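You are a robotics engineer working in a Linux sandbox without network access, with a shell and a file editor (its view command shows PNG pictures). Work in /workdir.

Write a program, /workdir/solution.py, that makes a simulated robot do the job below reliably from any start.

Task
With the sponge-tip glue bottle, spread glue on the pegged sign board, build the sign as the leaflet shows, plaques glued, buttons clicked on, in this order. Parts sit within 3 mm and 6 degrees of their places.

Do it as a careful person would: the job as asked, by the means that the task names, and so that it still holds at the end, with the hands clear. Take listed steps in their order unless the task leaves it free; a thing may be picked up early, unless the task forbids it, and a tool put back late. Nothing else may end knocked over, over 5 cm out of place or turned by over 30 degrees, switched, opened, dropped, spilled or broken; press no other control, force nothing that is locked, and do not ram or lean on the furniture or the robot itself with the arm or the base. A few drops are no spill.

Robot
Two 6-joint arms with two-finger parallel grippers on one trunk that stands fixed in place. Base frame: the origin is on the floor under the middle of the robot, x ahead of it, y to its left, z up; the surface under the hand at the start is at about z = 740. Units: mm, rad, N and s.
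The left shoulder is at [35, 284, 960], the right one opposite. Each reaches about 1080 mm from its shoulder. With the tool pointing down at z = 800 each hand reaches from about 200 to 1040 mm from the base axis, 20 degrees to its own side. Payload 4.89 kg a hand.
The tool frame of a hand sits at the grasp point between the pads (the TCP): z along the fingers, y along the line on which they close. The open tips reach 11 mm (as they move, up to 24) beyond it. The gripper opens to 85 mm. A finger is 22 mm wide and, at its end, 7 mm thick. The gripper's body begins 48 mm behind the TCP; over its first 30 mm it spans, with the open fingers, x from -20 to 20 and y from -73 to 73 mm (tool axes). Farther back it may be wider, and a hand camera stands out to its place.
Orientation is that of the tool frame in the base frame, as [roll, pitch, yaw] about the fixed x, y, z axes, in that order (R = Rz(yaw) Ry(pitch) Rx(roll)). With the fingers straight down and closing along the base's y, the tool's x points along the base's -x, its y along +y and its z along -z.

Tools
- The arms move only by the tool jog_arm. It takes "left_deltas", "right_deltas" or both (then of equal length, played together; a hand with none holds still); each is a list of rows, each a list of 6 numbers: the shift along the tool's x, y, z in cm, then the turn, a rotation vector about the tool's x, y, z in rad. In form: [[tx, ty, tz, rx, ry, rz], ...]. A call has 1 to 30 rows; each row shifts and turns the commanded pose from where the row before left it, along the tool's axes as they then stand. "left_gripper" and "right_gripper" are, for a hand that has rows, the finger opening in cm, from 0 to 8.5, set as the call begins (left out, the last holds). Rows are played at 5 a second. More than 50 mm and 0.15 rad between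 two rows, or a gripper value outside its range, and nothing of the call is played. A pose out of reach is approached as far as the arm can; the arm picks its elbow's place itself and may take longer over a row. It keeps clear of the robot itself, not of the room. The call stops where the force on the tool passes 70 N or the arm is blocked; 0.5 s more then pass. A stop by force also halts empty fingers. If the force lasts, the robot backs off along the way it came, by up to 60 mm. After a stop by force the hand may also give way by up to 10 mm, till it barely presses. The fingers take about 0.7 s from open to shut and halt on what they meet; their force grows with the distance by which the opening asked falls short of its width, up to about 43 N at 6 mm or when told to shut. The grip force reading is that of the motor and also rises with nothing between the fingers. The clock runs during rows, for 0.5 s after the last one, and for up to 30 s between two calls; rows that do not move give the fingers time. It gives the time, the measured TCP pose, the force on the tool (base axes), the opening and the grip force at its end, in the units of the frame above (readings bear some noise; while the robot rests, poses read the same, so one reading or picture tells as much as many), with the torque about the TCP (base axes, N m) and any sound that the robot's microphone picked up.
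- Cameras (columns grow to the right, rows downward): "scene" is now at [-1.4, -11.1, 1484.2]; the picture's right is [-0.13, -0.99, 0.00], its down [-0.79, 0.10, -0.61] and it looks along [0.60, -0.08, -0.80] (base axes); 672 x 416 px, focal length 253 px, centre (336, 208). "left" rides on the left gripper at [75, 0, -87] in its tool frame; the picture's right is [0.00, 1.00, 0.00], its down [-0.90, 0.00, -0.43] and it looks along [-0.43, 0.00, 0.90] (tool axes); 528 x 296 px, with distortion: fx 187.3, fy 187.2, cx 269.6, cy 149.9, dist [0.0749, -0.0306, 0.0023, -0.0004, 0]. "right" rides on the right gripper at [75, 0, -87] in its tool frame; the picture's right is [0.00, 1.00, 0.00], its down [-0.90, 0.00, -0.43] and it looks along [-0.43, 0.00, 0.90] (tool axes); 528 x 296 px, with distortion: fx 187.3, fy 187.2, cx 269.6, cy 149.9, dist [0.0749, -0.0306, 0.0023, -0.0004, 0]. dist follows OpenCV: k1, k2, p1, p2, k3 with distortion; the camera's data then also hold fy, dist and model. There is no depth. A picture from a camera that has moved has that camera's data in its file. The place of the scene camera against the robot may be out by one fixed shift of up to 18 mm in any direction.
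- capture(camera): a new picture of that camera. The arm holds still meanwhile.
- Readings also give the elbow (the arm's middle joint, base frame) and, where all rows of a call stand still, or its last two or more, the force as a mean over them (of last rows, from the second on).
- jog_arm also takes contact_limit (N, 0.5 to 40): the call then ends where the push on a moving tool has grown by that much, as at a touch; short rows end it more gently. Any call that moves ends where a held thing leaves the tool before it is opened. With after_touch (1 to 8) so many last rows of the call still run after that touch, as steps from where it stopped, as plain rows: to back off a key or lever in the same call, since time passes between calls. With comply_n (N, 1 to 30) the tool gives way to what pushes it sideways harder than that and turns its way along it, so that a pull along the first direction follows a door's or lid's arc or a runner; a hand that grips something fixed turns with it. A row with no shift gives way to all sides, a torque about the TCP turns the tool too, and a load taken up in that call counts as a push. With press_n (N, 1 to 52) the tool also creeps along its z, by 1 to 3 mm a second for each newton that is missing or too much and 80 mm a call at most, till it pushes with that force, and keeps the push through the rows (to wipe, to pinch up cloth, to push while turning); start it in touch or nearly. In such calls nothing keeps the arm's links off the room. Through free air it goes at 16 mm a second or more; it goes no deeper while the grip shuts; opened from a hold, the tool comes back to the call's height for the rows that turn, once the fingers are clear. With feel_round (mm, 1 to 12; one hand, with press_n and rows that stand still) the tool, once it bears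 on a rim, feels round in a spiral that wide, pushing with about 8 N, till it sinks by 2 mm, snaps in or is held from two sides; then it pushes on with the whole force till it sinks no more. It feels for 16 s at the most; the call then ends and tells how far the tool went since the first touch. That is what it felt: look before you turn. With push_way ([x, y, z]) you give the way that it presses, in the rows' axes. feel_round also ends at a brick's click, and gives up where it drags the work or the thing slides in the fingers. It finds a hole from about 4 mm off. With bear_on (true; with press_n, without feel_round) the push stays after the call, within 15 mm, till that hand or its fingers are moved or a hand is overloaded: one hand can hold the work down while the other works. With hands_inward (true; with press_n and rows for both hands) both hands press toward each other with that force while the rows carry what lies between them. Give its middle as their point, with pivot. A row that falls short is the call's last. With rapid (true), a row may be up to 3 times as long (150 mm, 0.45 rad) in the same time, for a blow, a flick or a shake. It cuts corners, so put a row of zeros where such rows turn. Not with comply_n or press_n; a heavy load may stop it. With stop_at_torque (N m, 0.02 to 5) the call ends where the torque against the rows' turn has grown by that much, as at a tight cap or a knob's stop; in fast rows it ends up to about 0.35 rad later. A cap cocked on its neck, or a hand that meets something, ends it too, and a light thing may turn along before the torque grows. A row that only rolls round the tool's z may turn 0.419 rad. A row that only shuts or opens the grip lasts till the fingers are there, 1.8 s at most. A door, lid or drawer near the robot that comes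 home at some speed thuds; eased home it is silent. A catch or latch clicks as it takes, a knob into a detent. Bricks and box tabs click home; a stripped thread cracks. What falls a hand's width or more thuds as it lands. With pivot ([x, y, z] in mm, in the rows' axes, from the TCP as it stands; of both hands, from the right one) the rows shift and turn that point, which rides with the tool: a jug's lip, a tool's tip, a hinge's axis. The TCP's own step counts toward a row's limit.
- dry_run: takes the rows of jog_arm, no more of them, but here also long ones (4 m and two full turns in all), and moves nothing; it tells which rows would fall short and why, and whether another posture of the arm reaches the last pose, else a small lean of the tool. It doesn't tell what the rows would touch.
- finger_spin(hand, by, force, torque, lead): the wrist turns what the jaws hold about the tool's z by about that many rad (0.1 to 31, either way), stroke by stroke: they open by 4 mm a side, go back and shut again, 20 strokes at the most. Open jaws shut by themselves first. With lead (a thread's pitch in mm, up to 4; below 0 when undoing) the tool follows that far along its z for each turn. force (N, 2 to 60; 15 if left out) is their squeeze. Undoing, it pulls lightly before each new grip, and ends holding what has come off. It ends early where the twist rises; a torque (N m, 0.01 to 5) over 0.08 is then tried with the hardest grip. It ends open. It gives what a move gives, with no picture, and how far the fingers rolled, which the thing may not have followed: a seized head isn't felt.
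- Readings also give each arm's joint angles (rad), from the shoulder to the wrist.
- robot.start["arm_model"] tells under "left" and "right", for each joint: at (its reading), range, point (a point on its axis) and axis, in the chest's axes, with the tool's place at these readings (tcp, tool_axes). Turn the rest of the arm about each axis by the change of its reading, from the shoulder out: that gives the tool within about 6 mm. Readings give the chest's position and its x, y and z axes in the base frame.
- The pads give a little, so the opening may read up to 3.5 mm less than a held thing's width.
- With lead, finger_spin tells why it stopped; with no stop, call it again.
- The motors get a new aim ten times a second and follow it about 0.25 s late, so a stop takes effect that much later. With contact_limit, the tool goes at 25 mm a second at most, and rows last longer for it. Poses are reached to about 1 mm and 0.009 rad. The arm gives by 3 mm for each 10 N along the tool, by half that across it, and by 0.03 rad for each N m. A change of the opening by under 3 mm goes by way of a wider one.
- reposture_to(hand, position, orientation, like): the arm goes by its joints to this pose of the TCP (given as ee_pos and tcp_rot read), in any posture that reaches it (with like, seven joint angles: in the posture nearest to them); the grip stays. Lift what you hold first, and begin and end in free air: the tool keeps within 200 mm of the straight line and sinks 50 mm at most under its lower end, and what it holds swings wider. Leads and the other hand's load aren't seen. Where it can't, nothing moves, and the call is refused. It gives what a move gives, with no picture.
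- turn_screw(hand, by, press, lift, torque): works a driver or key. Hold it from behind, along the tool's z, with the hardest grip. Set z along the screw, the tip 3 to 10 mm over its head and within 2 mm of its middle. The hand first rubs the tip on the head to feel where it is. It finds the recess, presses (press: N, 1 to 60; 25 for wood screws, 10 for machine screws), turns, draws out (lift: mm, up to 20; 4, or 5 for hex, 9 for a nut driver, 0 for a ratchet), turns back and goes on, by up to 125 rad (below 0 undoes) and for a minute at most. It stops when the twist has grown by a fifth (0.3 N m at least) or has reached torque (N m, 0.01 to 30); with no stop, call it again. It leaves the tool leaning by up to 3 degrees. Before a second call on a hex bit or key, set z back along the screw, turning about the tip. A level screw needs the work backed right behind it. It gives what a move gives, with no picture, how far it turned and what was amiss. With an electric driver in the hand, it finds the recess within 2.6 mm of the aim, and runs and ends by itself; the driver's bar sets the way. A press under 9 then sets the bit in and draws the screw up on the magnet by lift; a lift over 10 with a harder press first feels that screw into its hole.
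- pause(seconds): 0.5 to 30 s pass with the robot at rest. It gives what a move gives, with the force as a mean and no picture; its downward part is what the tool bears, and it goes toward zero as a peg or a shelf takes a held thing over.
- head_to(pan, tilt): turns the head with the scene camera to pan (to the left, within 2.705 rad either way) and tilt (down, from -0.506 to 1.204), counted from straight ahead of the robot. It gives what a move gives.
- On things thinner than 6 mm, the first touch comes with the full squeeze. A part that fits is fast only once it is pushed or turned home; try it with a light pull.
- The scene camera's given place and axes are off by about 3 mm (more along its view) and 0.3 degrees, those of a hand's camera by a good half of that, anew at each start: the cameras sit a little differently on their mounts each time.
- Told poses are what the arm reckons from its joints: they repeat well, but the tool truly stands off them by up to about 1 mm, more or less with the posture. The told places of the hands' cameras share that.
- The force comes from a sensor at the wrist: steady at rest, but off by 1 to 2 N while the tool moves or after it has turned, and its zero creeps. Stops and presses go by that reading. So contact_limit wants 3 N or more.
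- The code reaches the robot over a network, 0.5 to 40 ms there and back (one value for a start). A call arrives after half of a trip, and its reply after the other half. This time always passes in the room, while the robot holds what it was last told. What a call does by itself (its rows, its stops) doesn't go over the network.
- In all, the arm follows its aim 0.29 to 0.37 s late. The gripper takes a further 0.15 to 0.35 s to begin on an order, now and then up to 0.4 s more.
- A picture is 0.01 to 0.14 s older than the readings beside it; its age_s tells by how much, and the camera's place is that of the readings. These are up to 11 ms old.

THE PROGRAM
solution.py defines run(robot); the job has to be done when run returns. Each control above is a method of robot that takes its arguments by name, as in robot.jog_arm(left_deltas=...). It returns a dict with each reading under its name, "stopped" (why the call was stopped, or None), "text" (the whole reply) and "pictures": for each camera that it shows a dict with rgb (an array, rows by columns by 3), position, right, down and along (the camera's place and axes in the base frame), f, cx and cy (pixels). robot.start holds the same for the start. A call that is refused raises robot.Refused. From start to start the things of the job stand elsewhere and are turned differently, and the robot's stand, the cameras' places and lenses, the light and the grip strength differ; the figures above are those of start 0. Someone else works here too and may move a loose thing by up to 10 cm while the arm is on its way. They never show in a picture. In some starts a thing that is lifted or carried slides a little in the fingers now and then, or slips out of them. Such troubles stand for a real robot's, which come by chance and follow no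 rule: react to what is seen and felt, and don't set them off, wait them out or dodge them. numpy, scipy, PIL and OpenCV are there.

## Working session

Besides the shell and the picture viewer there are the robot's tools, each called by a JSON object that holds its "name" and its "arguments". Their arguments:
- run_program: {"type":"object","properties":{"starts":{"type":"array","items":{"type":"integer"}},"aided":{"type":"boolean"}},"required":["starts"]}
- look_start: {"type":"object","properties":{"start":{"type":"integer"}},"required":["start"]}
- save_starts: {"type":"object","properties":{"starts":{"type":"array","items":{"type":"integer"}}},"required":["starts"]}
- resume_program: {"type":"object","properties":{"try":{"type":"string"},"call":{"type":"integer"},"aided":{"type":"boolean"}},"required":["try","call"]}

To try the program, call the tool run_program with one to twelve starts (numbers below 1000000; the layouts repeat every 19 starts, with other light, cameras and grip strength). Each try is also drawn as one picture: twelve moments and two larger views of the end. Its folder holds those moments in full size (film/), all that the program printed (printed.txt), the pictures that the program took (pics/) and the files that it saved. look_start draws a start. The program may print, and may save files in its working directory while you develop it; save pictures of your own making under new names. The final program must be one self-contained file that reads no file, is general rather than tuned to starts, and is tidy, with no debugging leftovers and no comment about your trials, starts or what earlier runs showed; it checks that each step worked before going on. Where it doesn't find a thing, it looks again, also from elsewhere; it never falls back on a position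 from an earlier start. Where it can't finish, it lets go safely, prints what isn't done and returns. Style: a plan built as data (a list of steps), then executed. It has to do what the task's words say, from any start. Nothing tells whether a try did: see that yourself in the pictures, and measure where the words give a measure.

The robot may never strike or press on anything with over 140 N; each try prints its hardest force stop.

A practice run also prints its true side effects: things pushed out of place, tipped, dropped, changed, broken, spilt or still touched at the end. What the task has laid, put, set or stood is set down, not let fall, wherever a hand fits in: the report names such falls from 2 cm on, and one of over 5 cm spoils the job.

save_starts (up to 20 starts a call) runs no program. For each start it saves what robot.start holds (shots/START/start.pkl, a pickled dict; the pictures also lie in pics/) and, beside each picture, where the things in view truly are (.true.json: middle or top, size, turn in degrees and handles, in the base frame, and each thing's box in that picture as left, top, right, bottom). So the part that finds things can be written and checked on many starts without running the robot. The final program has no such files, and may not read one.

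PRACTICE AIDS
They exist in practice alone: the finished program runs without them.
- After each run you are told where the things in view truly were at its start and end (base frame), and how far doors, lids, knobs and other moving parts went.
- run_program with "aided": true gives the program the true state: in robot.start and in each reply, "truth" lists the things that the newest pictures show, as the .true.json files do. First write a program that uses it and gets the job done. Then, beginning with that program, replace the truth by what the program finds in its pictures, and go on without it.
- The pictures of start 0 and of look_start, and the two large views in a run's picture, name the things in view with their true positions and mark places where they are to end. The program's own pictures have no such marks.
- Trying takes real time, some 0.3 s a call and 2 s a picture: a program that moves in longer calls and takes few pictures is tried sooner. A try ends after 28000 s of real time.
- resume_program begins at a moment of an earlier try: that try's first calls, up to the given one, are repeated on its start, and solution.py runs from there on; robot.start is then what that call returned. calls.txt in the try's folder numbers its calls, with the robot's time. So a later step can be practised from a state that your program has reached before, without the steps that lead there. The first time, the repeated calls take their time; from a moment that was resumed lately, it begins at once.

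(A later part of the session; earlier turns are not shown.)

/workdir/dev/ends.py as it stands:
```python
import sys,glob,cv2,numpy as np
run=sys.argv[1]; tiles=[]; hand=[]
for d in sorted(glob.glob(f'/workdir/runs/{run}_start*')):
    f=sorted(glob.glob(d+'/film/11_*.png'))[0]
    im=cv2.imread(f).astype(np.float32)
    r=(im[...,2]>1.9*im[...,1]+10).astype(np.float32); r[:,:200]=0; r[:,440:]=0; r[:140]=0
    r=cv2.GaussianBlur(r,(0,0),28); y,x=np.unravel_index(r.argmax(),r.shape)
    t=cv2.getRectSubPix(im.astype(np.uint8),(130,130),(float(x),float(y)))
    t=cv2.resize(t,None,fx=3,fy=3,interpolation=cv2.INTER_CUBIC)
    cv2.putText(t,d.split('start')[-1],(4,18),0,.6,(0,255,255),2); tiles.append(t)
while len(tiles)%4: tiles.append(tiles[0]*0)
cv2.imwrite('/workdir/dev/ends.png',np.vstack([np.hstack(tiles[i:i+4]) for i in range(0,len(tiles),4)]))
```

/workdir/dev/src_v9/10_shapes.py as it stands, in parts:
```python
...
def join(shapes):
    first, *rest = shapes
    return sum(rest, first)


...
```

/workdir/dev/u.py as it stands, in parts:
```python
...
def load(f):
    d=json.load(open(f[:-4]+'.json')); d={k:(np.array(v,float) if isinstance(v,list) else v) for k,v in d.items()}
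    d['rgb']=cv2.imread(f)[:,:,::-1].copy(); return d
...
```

{"name": "run_program", "arguments": {"starts": [212,213,214,215,216,217,218,221,226,227,229,245]}}

```text
start 212: the program ran to its end; ended at 985 s after 643 calls; force stops 0; side effects: none; picture: runs/031_start212/film.png
truly, at the start (base frame, mm): sponge-tip glue bottle middle [675.0, -207.0, 789.0], turned 156.0 degrees; pegged sign board middle [491.0, -40.0, 761.0], turned -90.0 degrees; gingham plaque middle [600.0, 371.0, 750.0], turned -22.0 degrees; drilled red h letter middle [416.0, 102.0, 752.0], turned -14.0 degrees; drilled red o letter middle [564.0, 189.0, 752.0], turned 158.0 degrees; gingham plaque middle [491.0, 303.0, 750.0], turned -93.0 degrees; drilled green h letter middle [322.0, 147.0, 749.0], turned -104.0 degrees; drilled green o letter middle [641.0, 135.0, 751.0], turned -149.0 degrees; gingham plaque middle [370.0, 310.0, 750.0], turned -10.0 degrees; drilled red h letter middle [766.0, 219.0, 746.0], turned 100.0 degrees; drilled red o letter middle [521.0, 86.0, 752.0], turned 95.0 degrees; long frame rail middle [607.0, -350.0, 756.0], turned 92.0 degrees; short frame rail middle [367.0, -292.0, 756.0], turned -83.0 degrees; gold snowflake middle [548.0, -282.0, 751.0], turned -179.0 degrees; long frame rail middle [486.0, -468.0, 754.0], turned -112.0 degrees; short frame rail middle [604.0, -209.0, 756.0], turned -94.0 degrees
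truly, at the end (base frame, mm): sponge-tip glue bottle middle [690.0, -207.0, 789.0], turned 154.0 degrees; pegged sign board middle [490.0, -40.0, 761.0], turned -90.0 degrees; gingham plaque middle [396.0, -41.0, 759.0], turned -90.0 degrees; drilled red h letter middle [584.0, -14.0, 768.0], turned -90.0 degrees; drilled red o letter middle [584.0, -68.0, 768.0], turned 90.0 degrees; gingham plaque middle [584.0, -41.0, 758.0], turned 90.0 degrees; drilled green h letter middle [490.0, -14.0, 769.0], turned -90.0 degrees; drilled green o letter middle [489.0, -68.0, 768.0], turned 90.0 degrees; gingham plaque middle [490.0, -41.0, 759.0], turned -90.0 degrees; drilled red h letter middle [396.0, -13.0, 769.0], turned 90.0 degrees; drilled red o letter middle [396.0, -67.0, 769.0], turned 90.0 degrees; long frame rail middle [490.0, -113.0, 764.0], turned 90.0 degrees; short frame rail middle [343.0, -40.0, 764.0], turned -90.0 degrees; gold snowflake middle [443.0, -41.0, 759.0], turned -150.0 degrees; long frame rail middle [490.0, 32.0, 764.0], turned -90.0 degrees; short frame rail middle [637.0, -41.0, 764.0], turned -90.0 degrees
The sign is built.

start 213: the program ran to its end; ended at 955 s after 663 calls; force stops 0; side effects: none; picture: runs/031_start213/film.png
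truly, at the start (base frame, mm): sponge-tip glue bottle middle [253.0, -174.0, 789.0], turned -99.0 degrees; pegged sign board middle [422.0, 15.0, 761.0], turned -93.0 degrees; gingham plaque middle [545.0, 447.0, 747.0], turned -172.0 degrees; drilled red h letter middle [463.0, 334.0, 752.0], turned -161.0 degrees; drilled red o letter middle [497.0, 151.0, 752.0], turned 74.0 degrees; gingham plaque middle [361.0, 429.0, 749.0], turned -12.0 degrees; drilled green h letter middle [367.0, 253.0, 752.0], turned 119.0 degrees; drilled green o letter middle [404.0, 159.0, 752.0], turned 155.0 degrees; gingham plaque middle [321.0, 329.0, 750.0], turned -1.0 degrees; drilled red h letter middle [607.0, 354.0, 749.0], turned 96.0 degrees; drilled red o letter middle [276.0, 150.0, 749.0], turned -89.0 degrees; long frame rail middle [446.0, -305.0, 756.0], turned -90.0 degrees; short frame rail middle [417.0, -226.0, 756.0], turned 171.0 degrees; gold snowflake middle [541.0, -142.0, 751.0], turned -43.0 degrees; long frame rail middle [486.0, -377.0, 756.0], turned -106.0 degrees; short frame rail middle [677.0, -258.0, 750.0], turned 172.0 degrees
truly, at the end (base frame, mm): sponge-tip glue bottle middle [252.0, -175.0, 789.0], turned -99.0 degrees; pegged sign board middle [423.0, 16.0, 761.0], turned -93.0 degrees; gingham plaque middle [329.0, 21.0, 758.0], turned 87.0 degrees; drilled red h letter middle [518.0, 37.0, 768.0], turned 86.0 degrees; drilled red o letter middle [515.0, -17.0, 768.0], turned 86.0 degrees; gingham plaque middle [423.0, 16.0, 759.0], turned -93.0 degrees; drilled green h letter middle [425.0, 43.0, 769.0], turned 87.0 degrees; drilled green o letter middle [421.0, -11.0, 769.0], turned 86.0 degrees; gingham plaque middle [517.0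, 10.0, 758.0], turned -93.0 degrees; drilled red h letter middle [331.0, 48.0, 768.0], turned -93.0 degrees; drilled red o letter middle [328.0, -6.0, 768.0], turned -94.0 degrees; long frame rail middle [428.0, 87.0, 764.0], turned -93.0 degrees; short frame rail middle [570.0, 6.0, 764.0], turned -93.0 degrees; gold snowflake middle [470.0, 13.0, 759.0], turned -34.0 degrees; long frame rail middle [419.0, -56.0, 764.0], turned -93.0 degrees; short frame rail middle [276.0, 24.0, 764.0], turned -94.0 degrees
The sign is built.

start 214: the program ran to its end; ended at 1080 s after 682 calls; force stops 0; side effects: none; picture: runs/031_start214/film.png
truly, at the start (base frame, mm): sponge-tip glue bottle middle [479.0, -189.0, 795.0], turned 123.0 degrees; pegged sign board middle [541.0, -40.0, 761.0], turned -90.0 degrees; gingham plaque middle [557.0, 115.0, 750.0], turned -8.0 degrees; drilled red h letter middle [431.0, 75.0, 751.0], turned 90.0 degrees; drilled red o letter middle [602.0, 220.0, 752.0], turned -180.0 degrees; gingham plaque middle [603.0, 383.0, 749.0], turned -143.0 degrees; drilled green h letter middle [465.0, 206.0, 752.0], turned 115.0 degrees; drilled green o letter middle [796.0, 237.0, 746.0], turned 141.0 degrees; gingham plaque middle [426.0, 328.0, 750.0], turned 148.0 degrees; drilled red h letter middle [748.0, 337.0, 746.0], turned -65.0 degrees; drilled red o letter middle [664.0, 115.0, 752.0], turned 39.0 degrees; long frame rail middle [546.0, -355.0, 756.0], turned -90.0 degrees; short frame rail middle [486.0, -513.0, 750.0], turned 93.0 degrees; gold snowflake middle [398.0, -161.0, 751.0], turned 65.0 degrees; long frame rail middle [546.0, -405.0, 756.0], turned -90.0 degrees; short frame rail middle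 [688.0, -310.0, 756.0], turned -10.0 degrees
truly, at the end (base frame, mm): sponge-tip glue bottle middle [478.0, -189.0, 795.0], turned 123.0 degrees; pegged sign board middle [540.0, -40.0, 761.0], turned -90.0 degrees; gingham plaque middle [541.0, -41.0, 759.0], turned -90.0 degrees; drilled red h letter middle [634.0, -13.0, 768.0], turned 90.0 degrees; drilled red o letter middle [635.0, -67.0, 768.0], turned 90.0 degrees; gingham plaque middle [447.0, -40.0, 758.0], turned 90.0 degrees; drilled green h letter middle [541.0, -13.0, 769.0], turned 90.0 degrees; drilled green o letter middle [540.0, -67.0, 769.0], turned 90.0 degrees; gingham plaque middle [635.0, -40.0, 758.0], turned 90.0 degrees; drilled red h letter middle [447.0, -14.0, 768.0], turned -90.0 degrees; drilled red o letter middle [447.0, -68.0, 768.0], turned 90.0 degrees; long frame rail middle [541.0, -112.0, 764.0], turned -90.0 degrees; short frame rail middle [687.0, -40.0, 764.0], turned -90.0 degrees; gold snowflake middle [587.0, -40.0, 759.0], turned 31.0 degrees; long frame rail middle [541.0, 32.0, 764.0], turned -90.0 degrees; short frame rail middle [394.0, -40.0, 764.0], turned 90.0 degrees
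The sign is built.

start 215: the program ran to its end; ended at 1159 s after 740 calls; force stops 0; side effects: none; picture: runs/031_start215/film.png
truly, at the start (base frame, mm): sponge-tip glue bottle middle [706.0, -198.0, 778.0], turned -153.0 degrees; pegged sign board middle [491.0, -40.0, 761.0], turned -90.0 degrees; gingham plaque middle [669.0, 392.0, 744.0], turned -28.0 degrees; drilled red h letter middle [487.0, 84.0, 752.0], turned -10.0 degrees; drilled red o letter middle [666.0, 86.0, 746.0], turned -174.0 degrees; gingham plaque middle [476.0, 304.0, 750.0], turned -87.0 degrees; drilled green h letter middle [716.0, 256.0, 746.0], turned -114.0 degrees; drilled green o letter middle [361.0, 134.0, 752.0], turned -83.0 degrees; gingham plaque middle [426.0, 439.0, 744.0], turned 34.0 degrees; drilled red h letter middle [623.0, 161.0, 752.0], turned 98.0 degrees; drilled red o letter middle [293.0, 246.0, 746.0], turned 45.0 degrees; long frame rail middle [496.0, -355.0, 756.0], turned -90.0 degrees; short frame rail middle [438.0, -294.0, 756.0], turned 1.0 degrees; gold snowflake middle [427.0, -186.0, 751.0], turned 151.0 degrees; long frame rail middle [496.0, -405.0, 756.0], turned -90.0 degrees; short frame rail middle [568.0, -218.0, 756.0], turned 179.0 degrees
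truly, at the end (base frame, mm): sponge-tip glue bottle middle [475.0, -195.0, 795.0], turned 169.0 degrees; pegged sign board middle [492.0, -42.0, 761.0], turned -90.0 degrees; gingham plaque middle [492.0, -42.0, 759.0], turned -90.0 degrees; drilled red h letter middle [398.0, -15.0, 768.0], turned -90.0 degrees; drilled red o letter middle [586.0, -69.0, 768.0], turned 90.0 degrees; gingham plaque middle [586.0, -42.0, 758.0], turned 90.0 degrees; drilled green h letter middle [492.0, -15.0, 769.0], turned 90.0 degrees; drilled green o letter middle [492.0, -69.0, 769.0], turned -89.0 degrees; gingham plaque middle [398.0, -42.0, 758.0], turned 90.0 degrees; drilled red h letter middle [586.0, -14.0, 768.0], turned 90.0 degrees; drilled red o letter middle [398.0, -69.0, 768.0], turned 90.0 degrees; long frame rail middle [492.0, 31.0, 764.0], turned -90.0 degrees; short frame rail middle [639.0, -42.0, 764.0], turned 90.0 degrees; gold snowflake middle [445.0, -42.0, 759.0], turned 150.0 degrees; long frame rail middle [493.0, -114.0, 764.0], turned -90.0 degrees; short frame rail middle [345.0, -42.0, 764.0], turned -89.0 degrees
The sign is built.

start 216: the program ran to its end; ended at 931 s after 620 calls; force stops 0; side effects: none; picture: runs/031_start216/film.png
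truly, at the start (base frame, mm): sponge-tip glue bottle middle [639.0, -488.0, 789.0], turned 56.0 degrees; pegged sign board middle [541.0, -40.0, 761.0], turned -90.0 degrees; gingham plaque middle [635.0, 303.0, 750.0], turned -88.0 degrees; drilled red h letter middle [673.0, 120.0, 752.0], turned 2.0 degrees; drilled red o letter middle [774.0, 275.0, 746.0], turned 145.0 degrees; gingham plaque middle [541.0, 303.0, 750.0], turned -93.0 degrees; drilled green h letter middle [541.0, 190.0, 752.0], turned -89.0 degrees; drilled green o letter middle [449.0, 228.0, 752.0], turned -129.0 degrees; gingham plaque middle [439.0, 344.0, 750.0], turned -61.0 degrees; drilled red h letter middle [659.0, 190.0, 752.0], turned -35.0 degrees; drilled red o letter middle [378.0, 96.0, 749.0], turned -153.0 degrees; long frame rail middle [546.0, -355.0, 756.0], turned -90.0 degrees; short frame rail middle [367.0, -199.0, 750.0], turned -86.0 degrees; gold snowflake middle [480.0, -161.0, 751.0], turned -165.0 degrees; long frame rail middle [546.0, -405.0, 756.0], turned -90.0 degrees; short frame rail middle [629.0, -189.0, 756.0], turned -166.0 degrees
truly, at the end (base frame, mm): sponge-tip glue bottle middle [638.0, -487.0, 789.0], turned 55.0 degrees; pegged sign board middle [540.0, -40.0, 761.0], turned -90.0 degrees; gingham plaque middle [446.0, -40.0, 758.0], turned 90.0 degrees; drilled red h letter middle [446.0, -13.0, 768.0], turned -90.0 degrees; drilled red o letter middle [446.0, -67.0, 768.0], turned 90.0 degrees; gingham plaque middle [540.0, -40.0, 758.0], turned 90.0 degrees; drilled green h letter middle [540.0, -13.0, 768.0], turned -90.0 degrees; drilled green o letter middle [540.0, -67.0, 768.0], turned 90.0 degrees; gingham plaque middle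 [634.0, -40.0, 759.0], turned -90.0 degrees; drilled red h letter middle [634.0, -13.0, 769.0], turned -90.0 degrees; drilled red o letter middle [634.0, -67.0, 769.0], turned 90.0 degrees; long frame rail middle [541.0, -112.0, 764.0], turned -90.0 degrees; short frame rail middle [687.0, -40.0, 764.0], turned -90.0 degrees; gold snowflake middle [588.0, -40.0, 759.0], turned 90.0 degrees; long frame rail middle [541.0, 33.0, 764.0], turned -90.0 degrees; short frame rail middle [393.0, -40.0, 764.0], turned -90.0 degrees
The sign is built.

start 217: the program ran to its end; ended at 1016 s after 664 calls; force stops 0; side effects: none; picture: runs/031_start217/film.png
truly, at the start (base frame, mm): sponge-tip glue bottle middle [659.0, -254.0, 795.0], turned 101.0 degrees; pegged sign board middle [469.0, -32.0, 761.0], turned -87.0 degrees; gingham plaque middle [510.0, 396.0, 748.0], turned 19.0 degrees; drilled red h letter middle [319.0, 155.0, 749.0], turned 54.0 degrees; drilled red o letter middle [441.0, 178.0, 752.0], turned 24.0 degrees; gingham plaque middle [675.0, 323.0, 744.0], turned -92.0 degrees; drilled green h letter middle [469.0, 102.0, 752.0], turned 131.0 degrees; drilled green o letter middle [467.0, 272.0, 752.0], turned -90.0 degrees; gingham plaque middle [365.0, 361.0, 750.0], turned -45.0 degrees; drilled red h letter middle [587.0, 273.0, 752.0], turned -70.0 degrees; drilled red o letter middle [658.0, 195.0, 749.0], turned -161.0 degrees; long frame rail middle [496.0, -355.0, 756.0], turned -90.0 degrees; short frame rail middle [470.0, -274.0, 756.0], turned 39.0 degrees; gold snowflake middle [386.0, -157.0, 750.0], turned 49.0 degrees; long frame rail middle [496.0, -405.0, 756.0], turned -90.0 degrees; short frame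 rail middle [416.0, -494.0, 750.0], turned 169.0 degrees
truly, at the end (base frame, mm): sponge-tip glue bottle middle [629.0, -253.0, 795.0], turned 101.0 degrees; pegged sign board middle [468.0, -31.0, 761.0], turned -88.0 degrees; gingham plaque middle [468.0, -31.0, 758.0], turned -88.0 degrees; drilled red h letter middle [373.0, -8.0, 768.0], turned 93.0 degrees; drilled red o letter middle [563.0, -55.0, 769.0], turned -88.0 degrees; gingham plaque middle [374.0, -35.0, 758.0], turned 92.0 degrees; drilled green h letter middle [467.0, -4.0, 768.0], turned 93.0 degrees; drilled green o letter middle [469.0, -59.0, 768.0], turned -88.0 degrees; gingham plaque middle [562.0, -27.0, 759.0], turned -88.0 degrees; drilled red h letter middle [561.0, -1.0, 768.0], turned -88.0 degrees; drilled red o letter middle [375.0, -62.0, 768.0], turned 92.0 degrees; long frame rail middle [471.0, -103.0, 764.0], turned -88.0 degrees; short frame rail middle [321.0, -38.0, 764.0], turned 92.0 degrees; gold snowflake middle [421.0, -33.0, 759.0], turned -27.0 degrees; long frame rail middle [465.0, 41.0, 764.0], turned -88.0 degrees; short frame rail middle [615.0, -25.0, 764.0], turned -88.0 degrees
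The sign is built.

start 218: the program ran to its end; ended at 1049 s after 707 calls; force stops 0; side effects: none; picture: runs/031_start218/film.png
truly, at the start (base frame, mm): sponge-tip glue bottle middle [266.0, -185.0, 789.0], turned -146.0 degrees; pegged sign board middle [441.0, 10.0, 761.0], turned -90.0 degrees; gingham plaque middle [624.0, 359.0, 748.0], turned 169.0 degrees; drilled red h letter middle [459.0, 146.0, 752.0], turned 129.0 degrees; drilled red o letter middle [306.0, 181.0, 752.0], turned 161.0 degrees; gingham plaque middle [443.0, 439.0, 749.0], turned 103.0 degrees; drilled green h letter middle [570.0, 442.0, 749.0], turned -172.0 degrees; drilled green o letter middle [654.0, 266.0, 746.0], turned -151.0 degrees; gingham plaque middle [323.0, 448.0, 748.0], turned -28.0 degrees; drilled red h letter middle [466.0, 255.0, 752.0], turned -34.0 degrees; drilled red o letter middle [259.0, 332.0, 746.0], turned -13.0 degrees; long frame rail middle [446.0, -305.0, 756.0], turned -90.0 degrees; short frame rail middle [364.0, -255.0, 756.0], turned 0.0 degrees; gold snowflake middle [302.0, -103.0, 749.0], turned -45.0 degrees; long frame rail middle [591.0, -453.0, 750.0], turned -60.0 degrees; short frame rail middle [516.0, -187.0, 756.0], turned 151.0 degrees
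truly, at the end (base frame, mm): sponge-tip glue bottle middle [309.0, -186.0, 795.0], turned -142.0 degrees; pegged sign board middle [441.0, 9.0, 761.0], turned -90.0 degrees; gingham plaque middle [535.0, 9.0, 758.0], turned 90.0 degrees; drilled red h letter middle [347.0, 36.0, 769.0], turned 90.0 degrees; drilled red o letter middle [536.0, -18.0, 768.0], turned 90.0 degrees; gingham plaque middle [442.0, 9.0, 758.0], turned -90.0 degrees; drilled green h letter middle [442.0, 36.0, 768.0], turned 90.0 degrees; drilled green o letter middle [442.0, -18.0, 768.0], turned 90.0 degrees; gingham plaque middle [348.0, 9.0, 759.0], turned -90.0 degrees; drilled red h letter middle [536.0, 36.0, 769.0], turned -90.0 degrees; drilled red o letter middle [348.0, -18.0, 769.0], turned -90.0 degrees; long frame rail middle [442.0, 81.0, 764.0], turned -90.0 degrees; short frame rail middle [589.0, 9.0, 764.0], turned 90.0 degrees; gold snowflake middle [488.0, 9.0, 759.0], turned -150.0 degrees; long frame rail middle [442.0, -63.0, 764.0], turned -90.0 degrees; short frame rail middle [295.0, 9.0, 764.0], turned -90.0 degrees
The sign is built.

start 221: the program ran to its end; ended at 979 s after 652 calls; force stops 0; side effects: none; picture: runs/031_start221/film.png
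truly, at the start (base frame, mm): sponge-tip glue bottle middle [675.0, -208.0, 789.0], turned -64.0 degrees; pegged sign board middle [496.0, -50.0, 761.0], turned -88.0 degrees; gingham plaque middle [673.0, 310.0, 747.0], turned 116.0 degrees; drilled red h letter middle [311.0, 334.0, 746.0], turned 2.0 degrees; drilled red o letter middle [564.0, 349.0, 752.0], turned 172.0 degrees; gingham plaque middle [491.0, 303.0, 750.0], turned -93.0 degrees; drilled green h letter middle [481.0, 176.0, 752.0], turned 1.0 degrees; drilled green o letter middle [342.0, 175.0, 751.0], turned 94.0 degrees; gingham plaque middle [403.0, 387.0, 749.0], turned -86.0 degrees; drilled red h letter middle [579.0, 81.0, 752.0], turned -9.0 degrees; drilled red o letter middle [491.0, 115.0, 752.0], turned -84.0 degrees; long frame rail middle [496.0, -355.0, 756.0], turned -90.0 degrees; short frame rail middle [481.0, -512.0, 750.0], turned -143.0 degrees; gold snowflake middle [502.0, -231.0, 751.0], turned 102.0 degrees; long frame rail middle [496.0, -405.0, 756.0], turned -90.0 degrees; short frame rail middle [649.0, -296.0, 756.0], turned 157.0 degrees
truly, at the end (base frame, mm): sponge-tip glue bottle middle [477.0, -194.0, 795.0], turned -63.0 degrees; pegged sign board middle [494.0, -51.0, 761.0], turned -88.0 degrees; gingham plaque middle [494.0, -50.0, 758.0], turned 92.0 degrees; drilled red h letter middle [400.0, -27.0, 768.0], turned -88.0 degrees; drilled red o letter middle [401.0, -81.0, 768.0], turned 92.0 degrees; gingham plaque middle [589.0, -47.0, 759.0], turned 92.0 degrees; drilled green h letter middle [493.0, -23.0, 768.0], turned -88.0 degrees; drilled green o letter middle [495.0, -78.0, 768.0], turned 92.0 degrees; gingham plaque middle [400.0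, -54.0, 758.0], turned 92.0 degrees; drilled red h letter middle [587.0, -20.0, 769.0], turned -88.0 degrees; drilled red o letter middle [589.0, -74.0, 769.0], turned -88.0 degrees; long frame rail middle [498.0, -123.0, 764.0], turned -88.0 degrees; short frame rail middle [641.0, -45.0, 764.0], turned -88.0 degrees; gold snowflake middle [447.0, -52.0, 759.0], turned -28.0 degrees; long frame rail middle [492.0, 22.0, 764.0], turned -88.0 degrees; short frame rail middle [348.0, -56.0, 764.0], turned -88.0 degrees
The sign is built.

start 226: the program ran to its end; ended at 980 s after 684 calls; force stops 0; side effects: none; picture: runs/031_start226/film.png
truly, at the start (base frame, mm): sponge-tip glue bottle middle [288.0, -182.0, 795.0], turned 140.0 degrees; pegged sign board middle [385.0, -45.0, 761.0], turned -90.0 degrees; gingham plaque middle [526.0, 361.0, 750.0], turned -58.0 degrees; drilled red h letter middle [322.0, 374.0, 751.0], turned 179.0 degrees; drilled red o letter middle [512.0, 197.0, 752.0], turned -172.0 degrees; gingham plaque middle [345.0, 287.0, 750.0], turned 1.0 degrees; drilled green h letter middle [313.0, 111.0, 752.0], turned 118.0 degrees; drilled green o letter middle [260.0, 199.0, 752.0], turned -103.0 degrees; gingham plaque middle [232.0, 351.0, 748.0], turned 75.0 degrees; drilled red h letter middle [491.0, 83.0, 752.0], turned -99.0 degrees; drilled red o letter middle [407.0, 90.0, 752.0], turned 124.0 degrees; long frame rail middle [396.0, -355.0, 756.0], turned -90.0 degrees; short frame rail middle [314.0, -305.0, 756.0], turned 0.0 degrees; gold snowflake middle [531.0, -154.0, 749.0], turned 5.0 degrees; long frame rail middle [421.0, -406.0, 756.0], turned 97.0 degrees; short frame rail middle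 [539.0, -323.0, 756.0], turned 1.0 degrees
truly, at the end (base frame, mm): sponge-tip glue bottle middle [376.0, -195.0, 795.0], turned 140.0 degrees; pegged sign board middle [384.0, -47.0, 761.0], turned -90.0 degrees; gingham plaque middle [384.0, -48.0, 759.0], turned -90.0 degrees; drilled red h letter middle [290.0, -20.0, 768.0], turned -90.0 degrees; drilled red o letter middle [290.0, -74.0, 769.0], turned 90.0 degrees; gingham plaque middle [478.0, -48.0, 758.0], turned -90.0 degrees; drilled green h letter middle [384.0, -21.0, 769.0], turned 90.0 degrees; drilled green o letter middle [384.0, -74.0, 769.0], turned -90.0 degrees; gingham plaque middle [290.0, -47.0, 759.0], turned 89.0 degrees; drilled red h letter middle [478.0, -21.0, 768.0], turned -90.0 degrees; drilled red o letter middle [478.0, -75.0, 768.0], turned 90.0 degrees; long frame rail middle [383.0, -119.0, 764.0], turned -90.0 degrees; short frame rail middle [531.0, -48.0, 764.0], turned 90.0 degrees; gold snowflake middle [431.0, -48.0, 759.0], turned -90.0 degrees; long frame rail middle [385.0, 25.0, 764.0], turned -90.0 degrees; short frame rail middle [237.0, -47.0, 764.0], turned 89.0 degrees
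The sign is built.

start 227: the program ran to its end; ended at 1086 s after 688 calls; force stops 0; side effects: none; picture: runs/031_start227/film.png
truly, at the start (base frame, mm): sponge-tip glue bottle middle [340.0, -235.0, 795.0], turned -144.0 degrees; pegged sign board middle [491.0, -40.0, 761.0], turned -90.0 degrees; gingham plaque middle [596.0, 364.0, 750.0], turned 127.0 degrees; drilled red h letter middle [313.0, 239.0, 746.0], turned -4.0 degrees; drilled red o letter middle [608.0, 196.0, 752.0], turned 60.0 degrees; gingham plaque middle [491.0, 303.0, 750.0], turned -93.0 degrees; drilled green h letter middle [706.0, 266.0, 746.0], turned 128.0 degrees; drilled green o letter middle [495.0, 183.0, 752.0], turned -112.0 degrees; gingham plaque middle [397.0, 303.0, 750.0], turned -89.0 degrees; drilled red h letter middle [617.0, 106.0, 752.0], turned 169.0 degrees; drilled red o letter middle [477.0, 84.0, 752.0], turned 7.0 degrees; long frame rail middle [496.0, -355.0, 756.0], turned -90.0 degrees; short frame rail middle [493.0, -278.0, 756.0], turned 9.0 degrees; gold snowflake middle [325.0, -310.0, 749.0], turned -128.0 degrees; long frame rail middle [595.0, -508.0, 750.0], turned 83.0 degrees; short frame rail middle [642.0, -296.0, 756.0], turned -13.0 degrees
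truly, at the end (base frame, mm): sponge-tip glue bottle middle [354.0, -235.0, 795.0], turned -144.0 degrees; pegged sign board middle [491.0, -40.0, 761.0], turned -90.0 degrees; gingham plaque middle [397.0, -40.0, 759.0], turned 90.0 degrees; drilled red h letter middle [397.0, -13.0, 769.0], turned -90.0 degrees; drilled red o letter middle [584.0, -67.0, 768.0], turned -90.0 degrees; gingham plaque middle [490.0, -40.0, 759.0], turned 90.0 degrees; drilled green h letter middle [491.0, -13.0, 769.0], turned 90.0 degrees; drilled green o letter middle [491.0, -67.0, 769.0], turned 90.0 degrees; gingham plaque middle [585.0, -40.0, 758.0], turned -90.0 degrees; drilled red h letter middle [584.0, -13.0, 768.0], turned 90.0 degrees; drilled red o letter middle [397.0, -67.0, 769.0], turned -90.0 degrees; long frame rail middle [491.0, 32.0, 764.0], turned -90.0 degrees; short frame rail middle [638.0, -40.0, 764.0], turned 90.0 degrees; gold snowflake middle [444.0, -40.0, 759.0], turned 90.0 degrees; long frame rail middle [491.0, -112.0, 764.0], turned 90.0 degrees; short frame rail middle [344.0, -40.0, 764.0], turned 90.0 degrees
The sign is built.

start 229: the program ran to its end; ended at 990 s after 637 calls; force stops 0; side effects: none; picture: runs/031_start229/film.png
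truly, at the start (base frame, mm): sponge-tip glue bottle middle [613.0, -201.0, 795.0], turned 12.0 degrees; pegged sign board middle [606.0, -33.0, 761.0], turned -88.0 degrees; gingham plaque middle [749.0, 270.0, 749.0], turned 13.0 degrees; drilled red h letter middle [503.0, 130.0, 752.0], turned 34.0 degrees; drilled red o letter middle [678.0, 190.0, 752.0], turned -100.0 degrees; gingham plaque middle [609.0, 393.0, 749.0], turned -79.0 degrees; drilled green h letter middle [761.0, 116.0, 746.0], turned 38.0 degrees; drilled green o letter middle [591.0, 267.0, 752.0], turned 151.0 degrees; gingham plaque middle [488.0, 247.0, 750.0], turned 113.0 degrees; drilled red h letter middle [670.0, 115.0, 752.0], turned -90.0 degrees; drilled red o letter middle [591.0, 121.0, 752.0], turned -63.0 degrees; long frame rail middle [596.0, -355.0, 756.0], turned -90.0 degrees; short frame rail middle [629.0, -502.0, 750.0], turned -63.0 degrees; gold snowflake middle [573.0, -294.0, 751.0], turned 173.0 degrees; long frame rail middle [596.0, -405.0, 756.0], turned -90.0 degrees; short frame rail middle [494.0, -148.0, 750.0], turned -177.0 degrees
truly, at the end (base frame, mm): sponge-tip glue bottle middle [628.0, -200.0, 795.0], turned 12.0 degrees; pegged sign board middle [605.0, -34.0, 761.0], turned -88.0 degrees; gingham plaque middle [605.0, -34.0, 758.0], turned -87.0 degrees; drilled red h letter middle [697.0, -2.0, 768.0], turned -87.0 degrees; drilled red o letter middle [512.0, -65.0, 769.0], turned 92.0 degrees; gingham plaque middle [512.0, -38.0, 759.0], turned 92.0 degrees; drilled green h letter middle [604.0, -7.0, 768.0], turned -88.0 degrees; drilled green o letter middle [606.0, -61.0, 768.0], turned 93.0 degrees; gingham plaque middle [698.0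, -30.0, 758.0], turned 92.0 degrees; drilled red h letter middle [510.0, -11.0, 769.0], turned -87.0 degrees; drilled red o letter middle [700.0, -56.0, 768.0], turned -88.0 degrees; long frame rail middle [608.0, -106.0, 764.0], turned -87.0 degrees; short frame rail middle [752.0, -27.0, 764.0], turned 93.0 degrees; gold snowflake middle [652.0, -32.0, 759.0], turned 153.0 degrees; long frame rail middle [602.0, 38.0, 764.0], turned -88.0 degrees; short frame rail middle [458.0, -40.0, 764.0], turned -88.0 degrees
The sign is built.

start 245: the program ran to its end; ended at 999 s after 706 calls; force stops 0; side effects: none; picture: runs/031_start245/film.png
truly, at the start (base frame, mm): sponge-tip glue bottle middle [288.0, -182.0, 795.0], turned 140.0 degrees; pegged sign board middle [385.0, -45.0, 761.0], turned -90.0 degrees; gingham plaque middle [526.0, 361.0, 750.0], turned -58.0 degrees; drilled red h letter middle [322.0, 375.0, 751.0], turned 179.0 degrees; drilled red o letter middle [512.0, 197.0, 752.0], turned -172.0 degrees; gingham plaque middle [345.0, 287.0, 750.0], turned 1.0 degrees; drilled green h letter middle [313.0, 111.0, 752.0], turned 118.0 degrees; drilled green o letter middle [260.0, 199.0, 752.0], turned -103.0 degrees; gingham plaque middle [232.0, 351.0, 748.0], turned 75.0 degrees; drilled red h letter middle [491.0, 83.0, 752.0], turned -99.0 degrees; drilled red o letter middle [407.0, 90.0, 752.0], turned 124.0 degrees; long frame rail middle [396.0, -355.0, 756.0], turned -90.0 degrees; short frame rail middle [314.0, -305.0, 756.0], turned 0.0 degrees; gold snowflake middle [531.0, -154.0, 749.0], turned 5.0 degrees; long frame rail middle [421.0, -406.0, 756.0], turned 98.0 degrees; short frame rail middle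 [539.0, -323.0, 756.0], turned 1.0 degrees
truly, at the end (base frame, mm): sponge-tip glue bottle middle [377.0, -195.0, 795.0], turned 140.0 degrees; pegged sign board middle [385.0, -46.0, 761.0], turned -90.0 degrees; gingham plaque middle [385.0, -46.0, 758.0], turned -90.0 degrees; drilled red h letter middle [291.0, -19.0, 768.0], turned -90.0 degrees; drilled red o letter middle [291.0, -73.0, 768.0], turned 90.0 degrees; gingham plaque middle [479.0, -46.0, 758.0], turned 90.0 degrees; drilled green h letter middle [385.0, -19.0, 768.0], turned 90.0 degrees; drilled green o letter middle [385.0, -73.0, 769.0], turned -90.0 degrees; gingham plaque middle [291.0, -46.0, 758.0], turned 90.0 degrees; drilled red h letter middle [479.0, -19.0, 768.0], turned -90.0 degrees; drilled red o letter middle [479.0, -74.0, 768.0], turned 90.0 degrees; long frame rail middle [385.0, -118.0, 764.0], turned -90.0 degrees; short frame rail middle [532.0, -47.0, 764.0], turned 90.0 degrees; gold snowflake middle [432.0, -46.0, 759.0], turned -90.0 degrees; long frame rail middle [385.0, 26.0, 764.0], turned -90.0 degrees; short frame rail middle [238.0, -46.0, 764.0], turned 90.0 degrees
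The sign is built.
```

```bash
cd /workdir && md5sum solution.py runs/031_start212/solution.py && ./py dev/ends.py 031; for d in runs/031_start*; do echo "$d: $(awk '{print $4}' $d/calls.txt | sort | uniq -c | tr '\n' ' ' | tr -s ' ')"; awk 'NF>4' $d/calls.txt | cut -c1-200 | head; done
```

```text
41788f96e47d87c82a1591c643b4c2a7  solution.py
41788f96e47d87c82a1591c643b4c2a7  runs/031_start212/solution.py
runs/031_start212:  141 capture 16 dry_run 486 jog_arm 
runs/031_start213:  146 capture 33 dry_run 484 jog_arm 
runs/031_start214:  151 capture 16 dry_run 515 jog_arm 
runs/031_start215:  174 capture 25 dry_run 540 jog_arm 1 pause 
runs/031_start216:  146 capture 18 dry_run 456 jog_arm 
runs/031_start217:  156 capture 15 dry_run 493 jog_arm 
runs/031_start218:  167 capture 36 dry_run 504 jog_arm 
runs/031_start221:  146 capture 21 dry_run 485 jog_arm 
runs/031_start226:  158 capture 48 dry_run 478 jog_arm 
runs/031_start227:  167 capture 25 dry_run 496 jog_arm 
runs/031_start229:  144 capture 17 dry_run 476 jog_arm 
runs/031_start245:  157 capture 53 dry_run 496 jog_arm 
```

View /workdir/dev/ends.png

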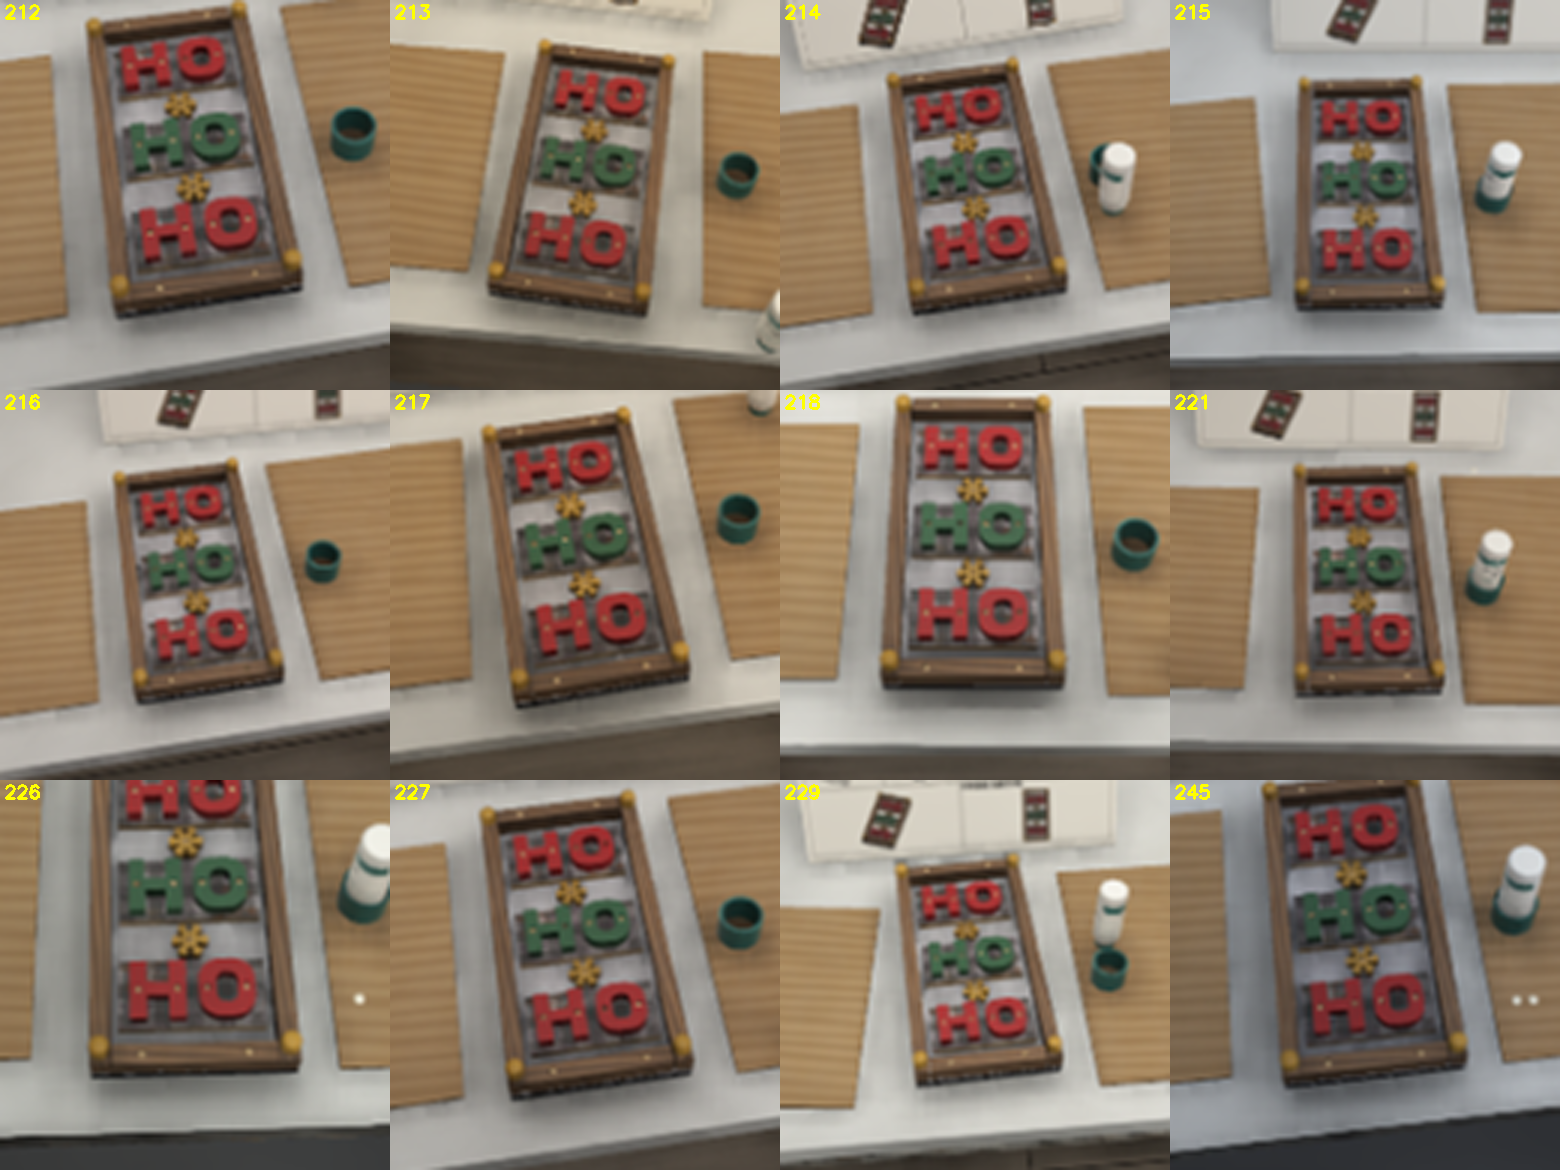

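```bash
cd /workdir && cat > /tmp/m.py <<'E'
import glob,cv2,numpy as np
T=[cv2.imread(glob.glob(f'/workdir/runs/031_start{s}/film/11_*')[0]) for s in (226,245)]
cv2.imwrite('/workdir/dev/ends2.png',cv2.resize(np.hstack(T),None,fx=1.25,fy=1.25,interpolation=cv2.INTER_CUBIC))
import json
# surveys: runs of pictures taken from survey height
for d in sorted(glob.glob('/workdir/runs/031_start*')):
    s=''
    for f in sorted(glob.glob(d+'/pics/*.json')):
        if 'true' in f or 'scene' in f: continue
        j=json.load(open(f)); z=j['position'][2]
        s+='S' if 995<z<1008 else '.'
    print(d[-3:],s)
E
./py /tmp/m.py; grep -n -B8 -A6 pause runs/031_start215/calls.txt | cut -c1-100
```

```text
212 ...........SSSSSSS.....SSSSSSSS...............SS...............................................................................................
213 ...........SSSSSSS.....SSSSSSS................SS....................................................................................................
214 ...........SSSSSSS.....SSSSSSSSS..............SS..............................................S..........................................................
215 ...........SSSSSSS.....SSSSSSSSS........SSSSSSSSSSSSSSSSSSSS..............SS....................................................................................................
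216 ...........SSSSSSS.....SSSSSSS.S..............SS....................................................................................................
217 ...........SSSSSSS.....SSSSSSSSS..............SS..............................................................................................................
218 ...........SSSSSSS.....SSSSSSSS...............SS............................................................SSSSSSSSSSSSSSSSSS...........................................
221 ...........SSSSSSS.....SSSSSSSSS..............SS....................................................................................................
226 ...........SSSSSSS.....SSSSSSSSS..............SS.....................................................................................................SS..SS.....
227 ...........SSSSSSS.....SSSSSSSSS..............SS........................................................................................SSSSSSSSSSSSSSSSSS...............
229 ...........SSSSSSS.....SSSSSSSSS..............SS...............................S..................................................................
245 ...........SSSSSSS.....SSSSSSSSS..............SS....................................................................................................SS..SS.....
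87-87 131.5 s capture
88-88 133.9 s jog_arm
89-89 134.0 s capture
90-90 136.0 s jog_arm
91-91 138.2 s jog_arm
92-92 142.9 s jog_arm
93-93 144.3 s jog_arm
94-94 144.3 s capture
95:95 145.9 s pause
96-96 149.8 s jog_arm
97-97 149.8 s capture
98-98 151.8 s jog_arm
99-99 155.3 s jog_arm
100-100 156.6 s jog_arm
101-101 157.9 s jog_arm
```

View /workdir/dev/ends2.png

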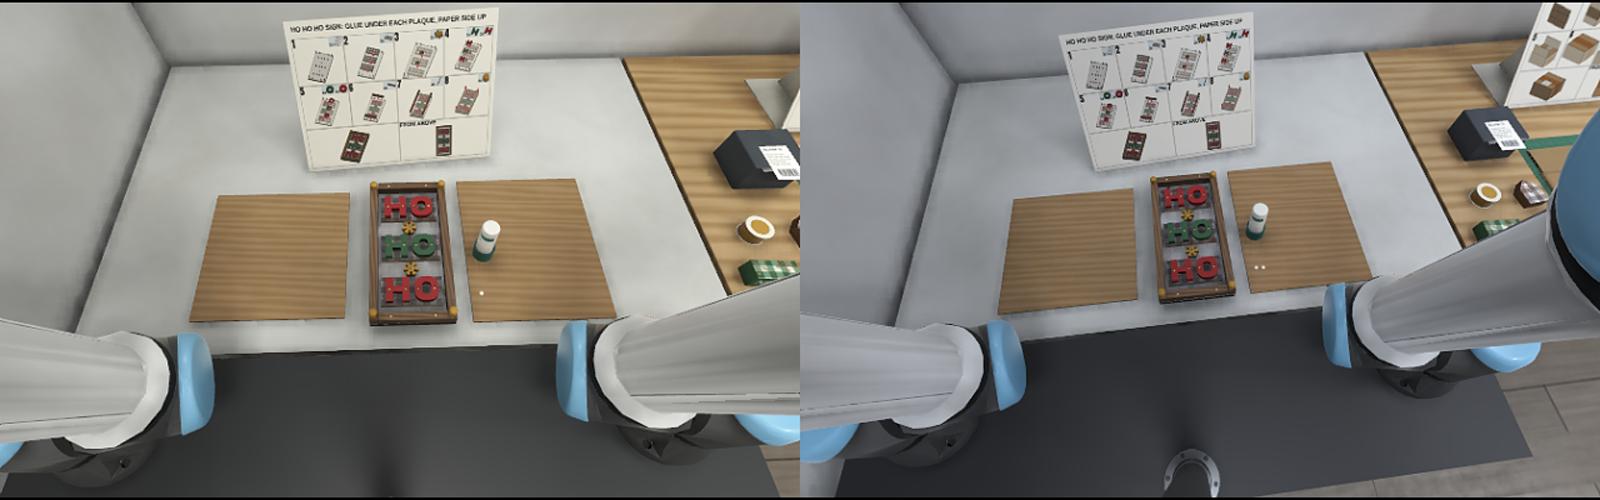

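```bash
cd /workdir && cat > /tmp/m2.py <<'E'
import glob,cv2,numpy as np,json
for st in (215,218,227):
    d=f'/workdir/runs/031_start{st}'
    F=[f for f in sorted(glob.glob(d+'/pics/*.json')) if 'true' not in f and 'scene' not in f]
    s=''.join('S' if 995<json.load(open(f))['position'][2]<1008 else '.' for f in F)
    i=s.index('S'*16); e=i+s[i:].index('.')
    idx=list(range(i-8,i+4)) if st==215 else [i-5,i-4,i-3,i-2,i-1,i,i+1,i+2,e,e+1,e+2,e+3]
    T=[]
    for k in idx:
        im=np.ascontiguousarray(cv2.imread(F[k][:-5]+'.png')[::-1,::-1]); cv2.putText(im,F[k].split('/')[-1][:-5],(4,18),0,.6,(0,255,255),2); T.append(im)
    cv2.imwrite(f'/workdir/dev/sb{st}.png',np.vstack([np.hstack(T[i:i+3]) for i in range(0,12,3)]))
E
./py /tmp/m2.py
```

```text
(no output)
```

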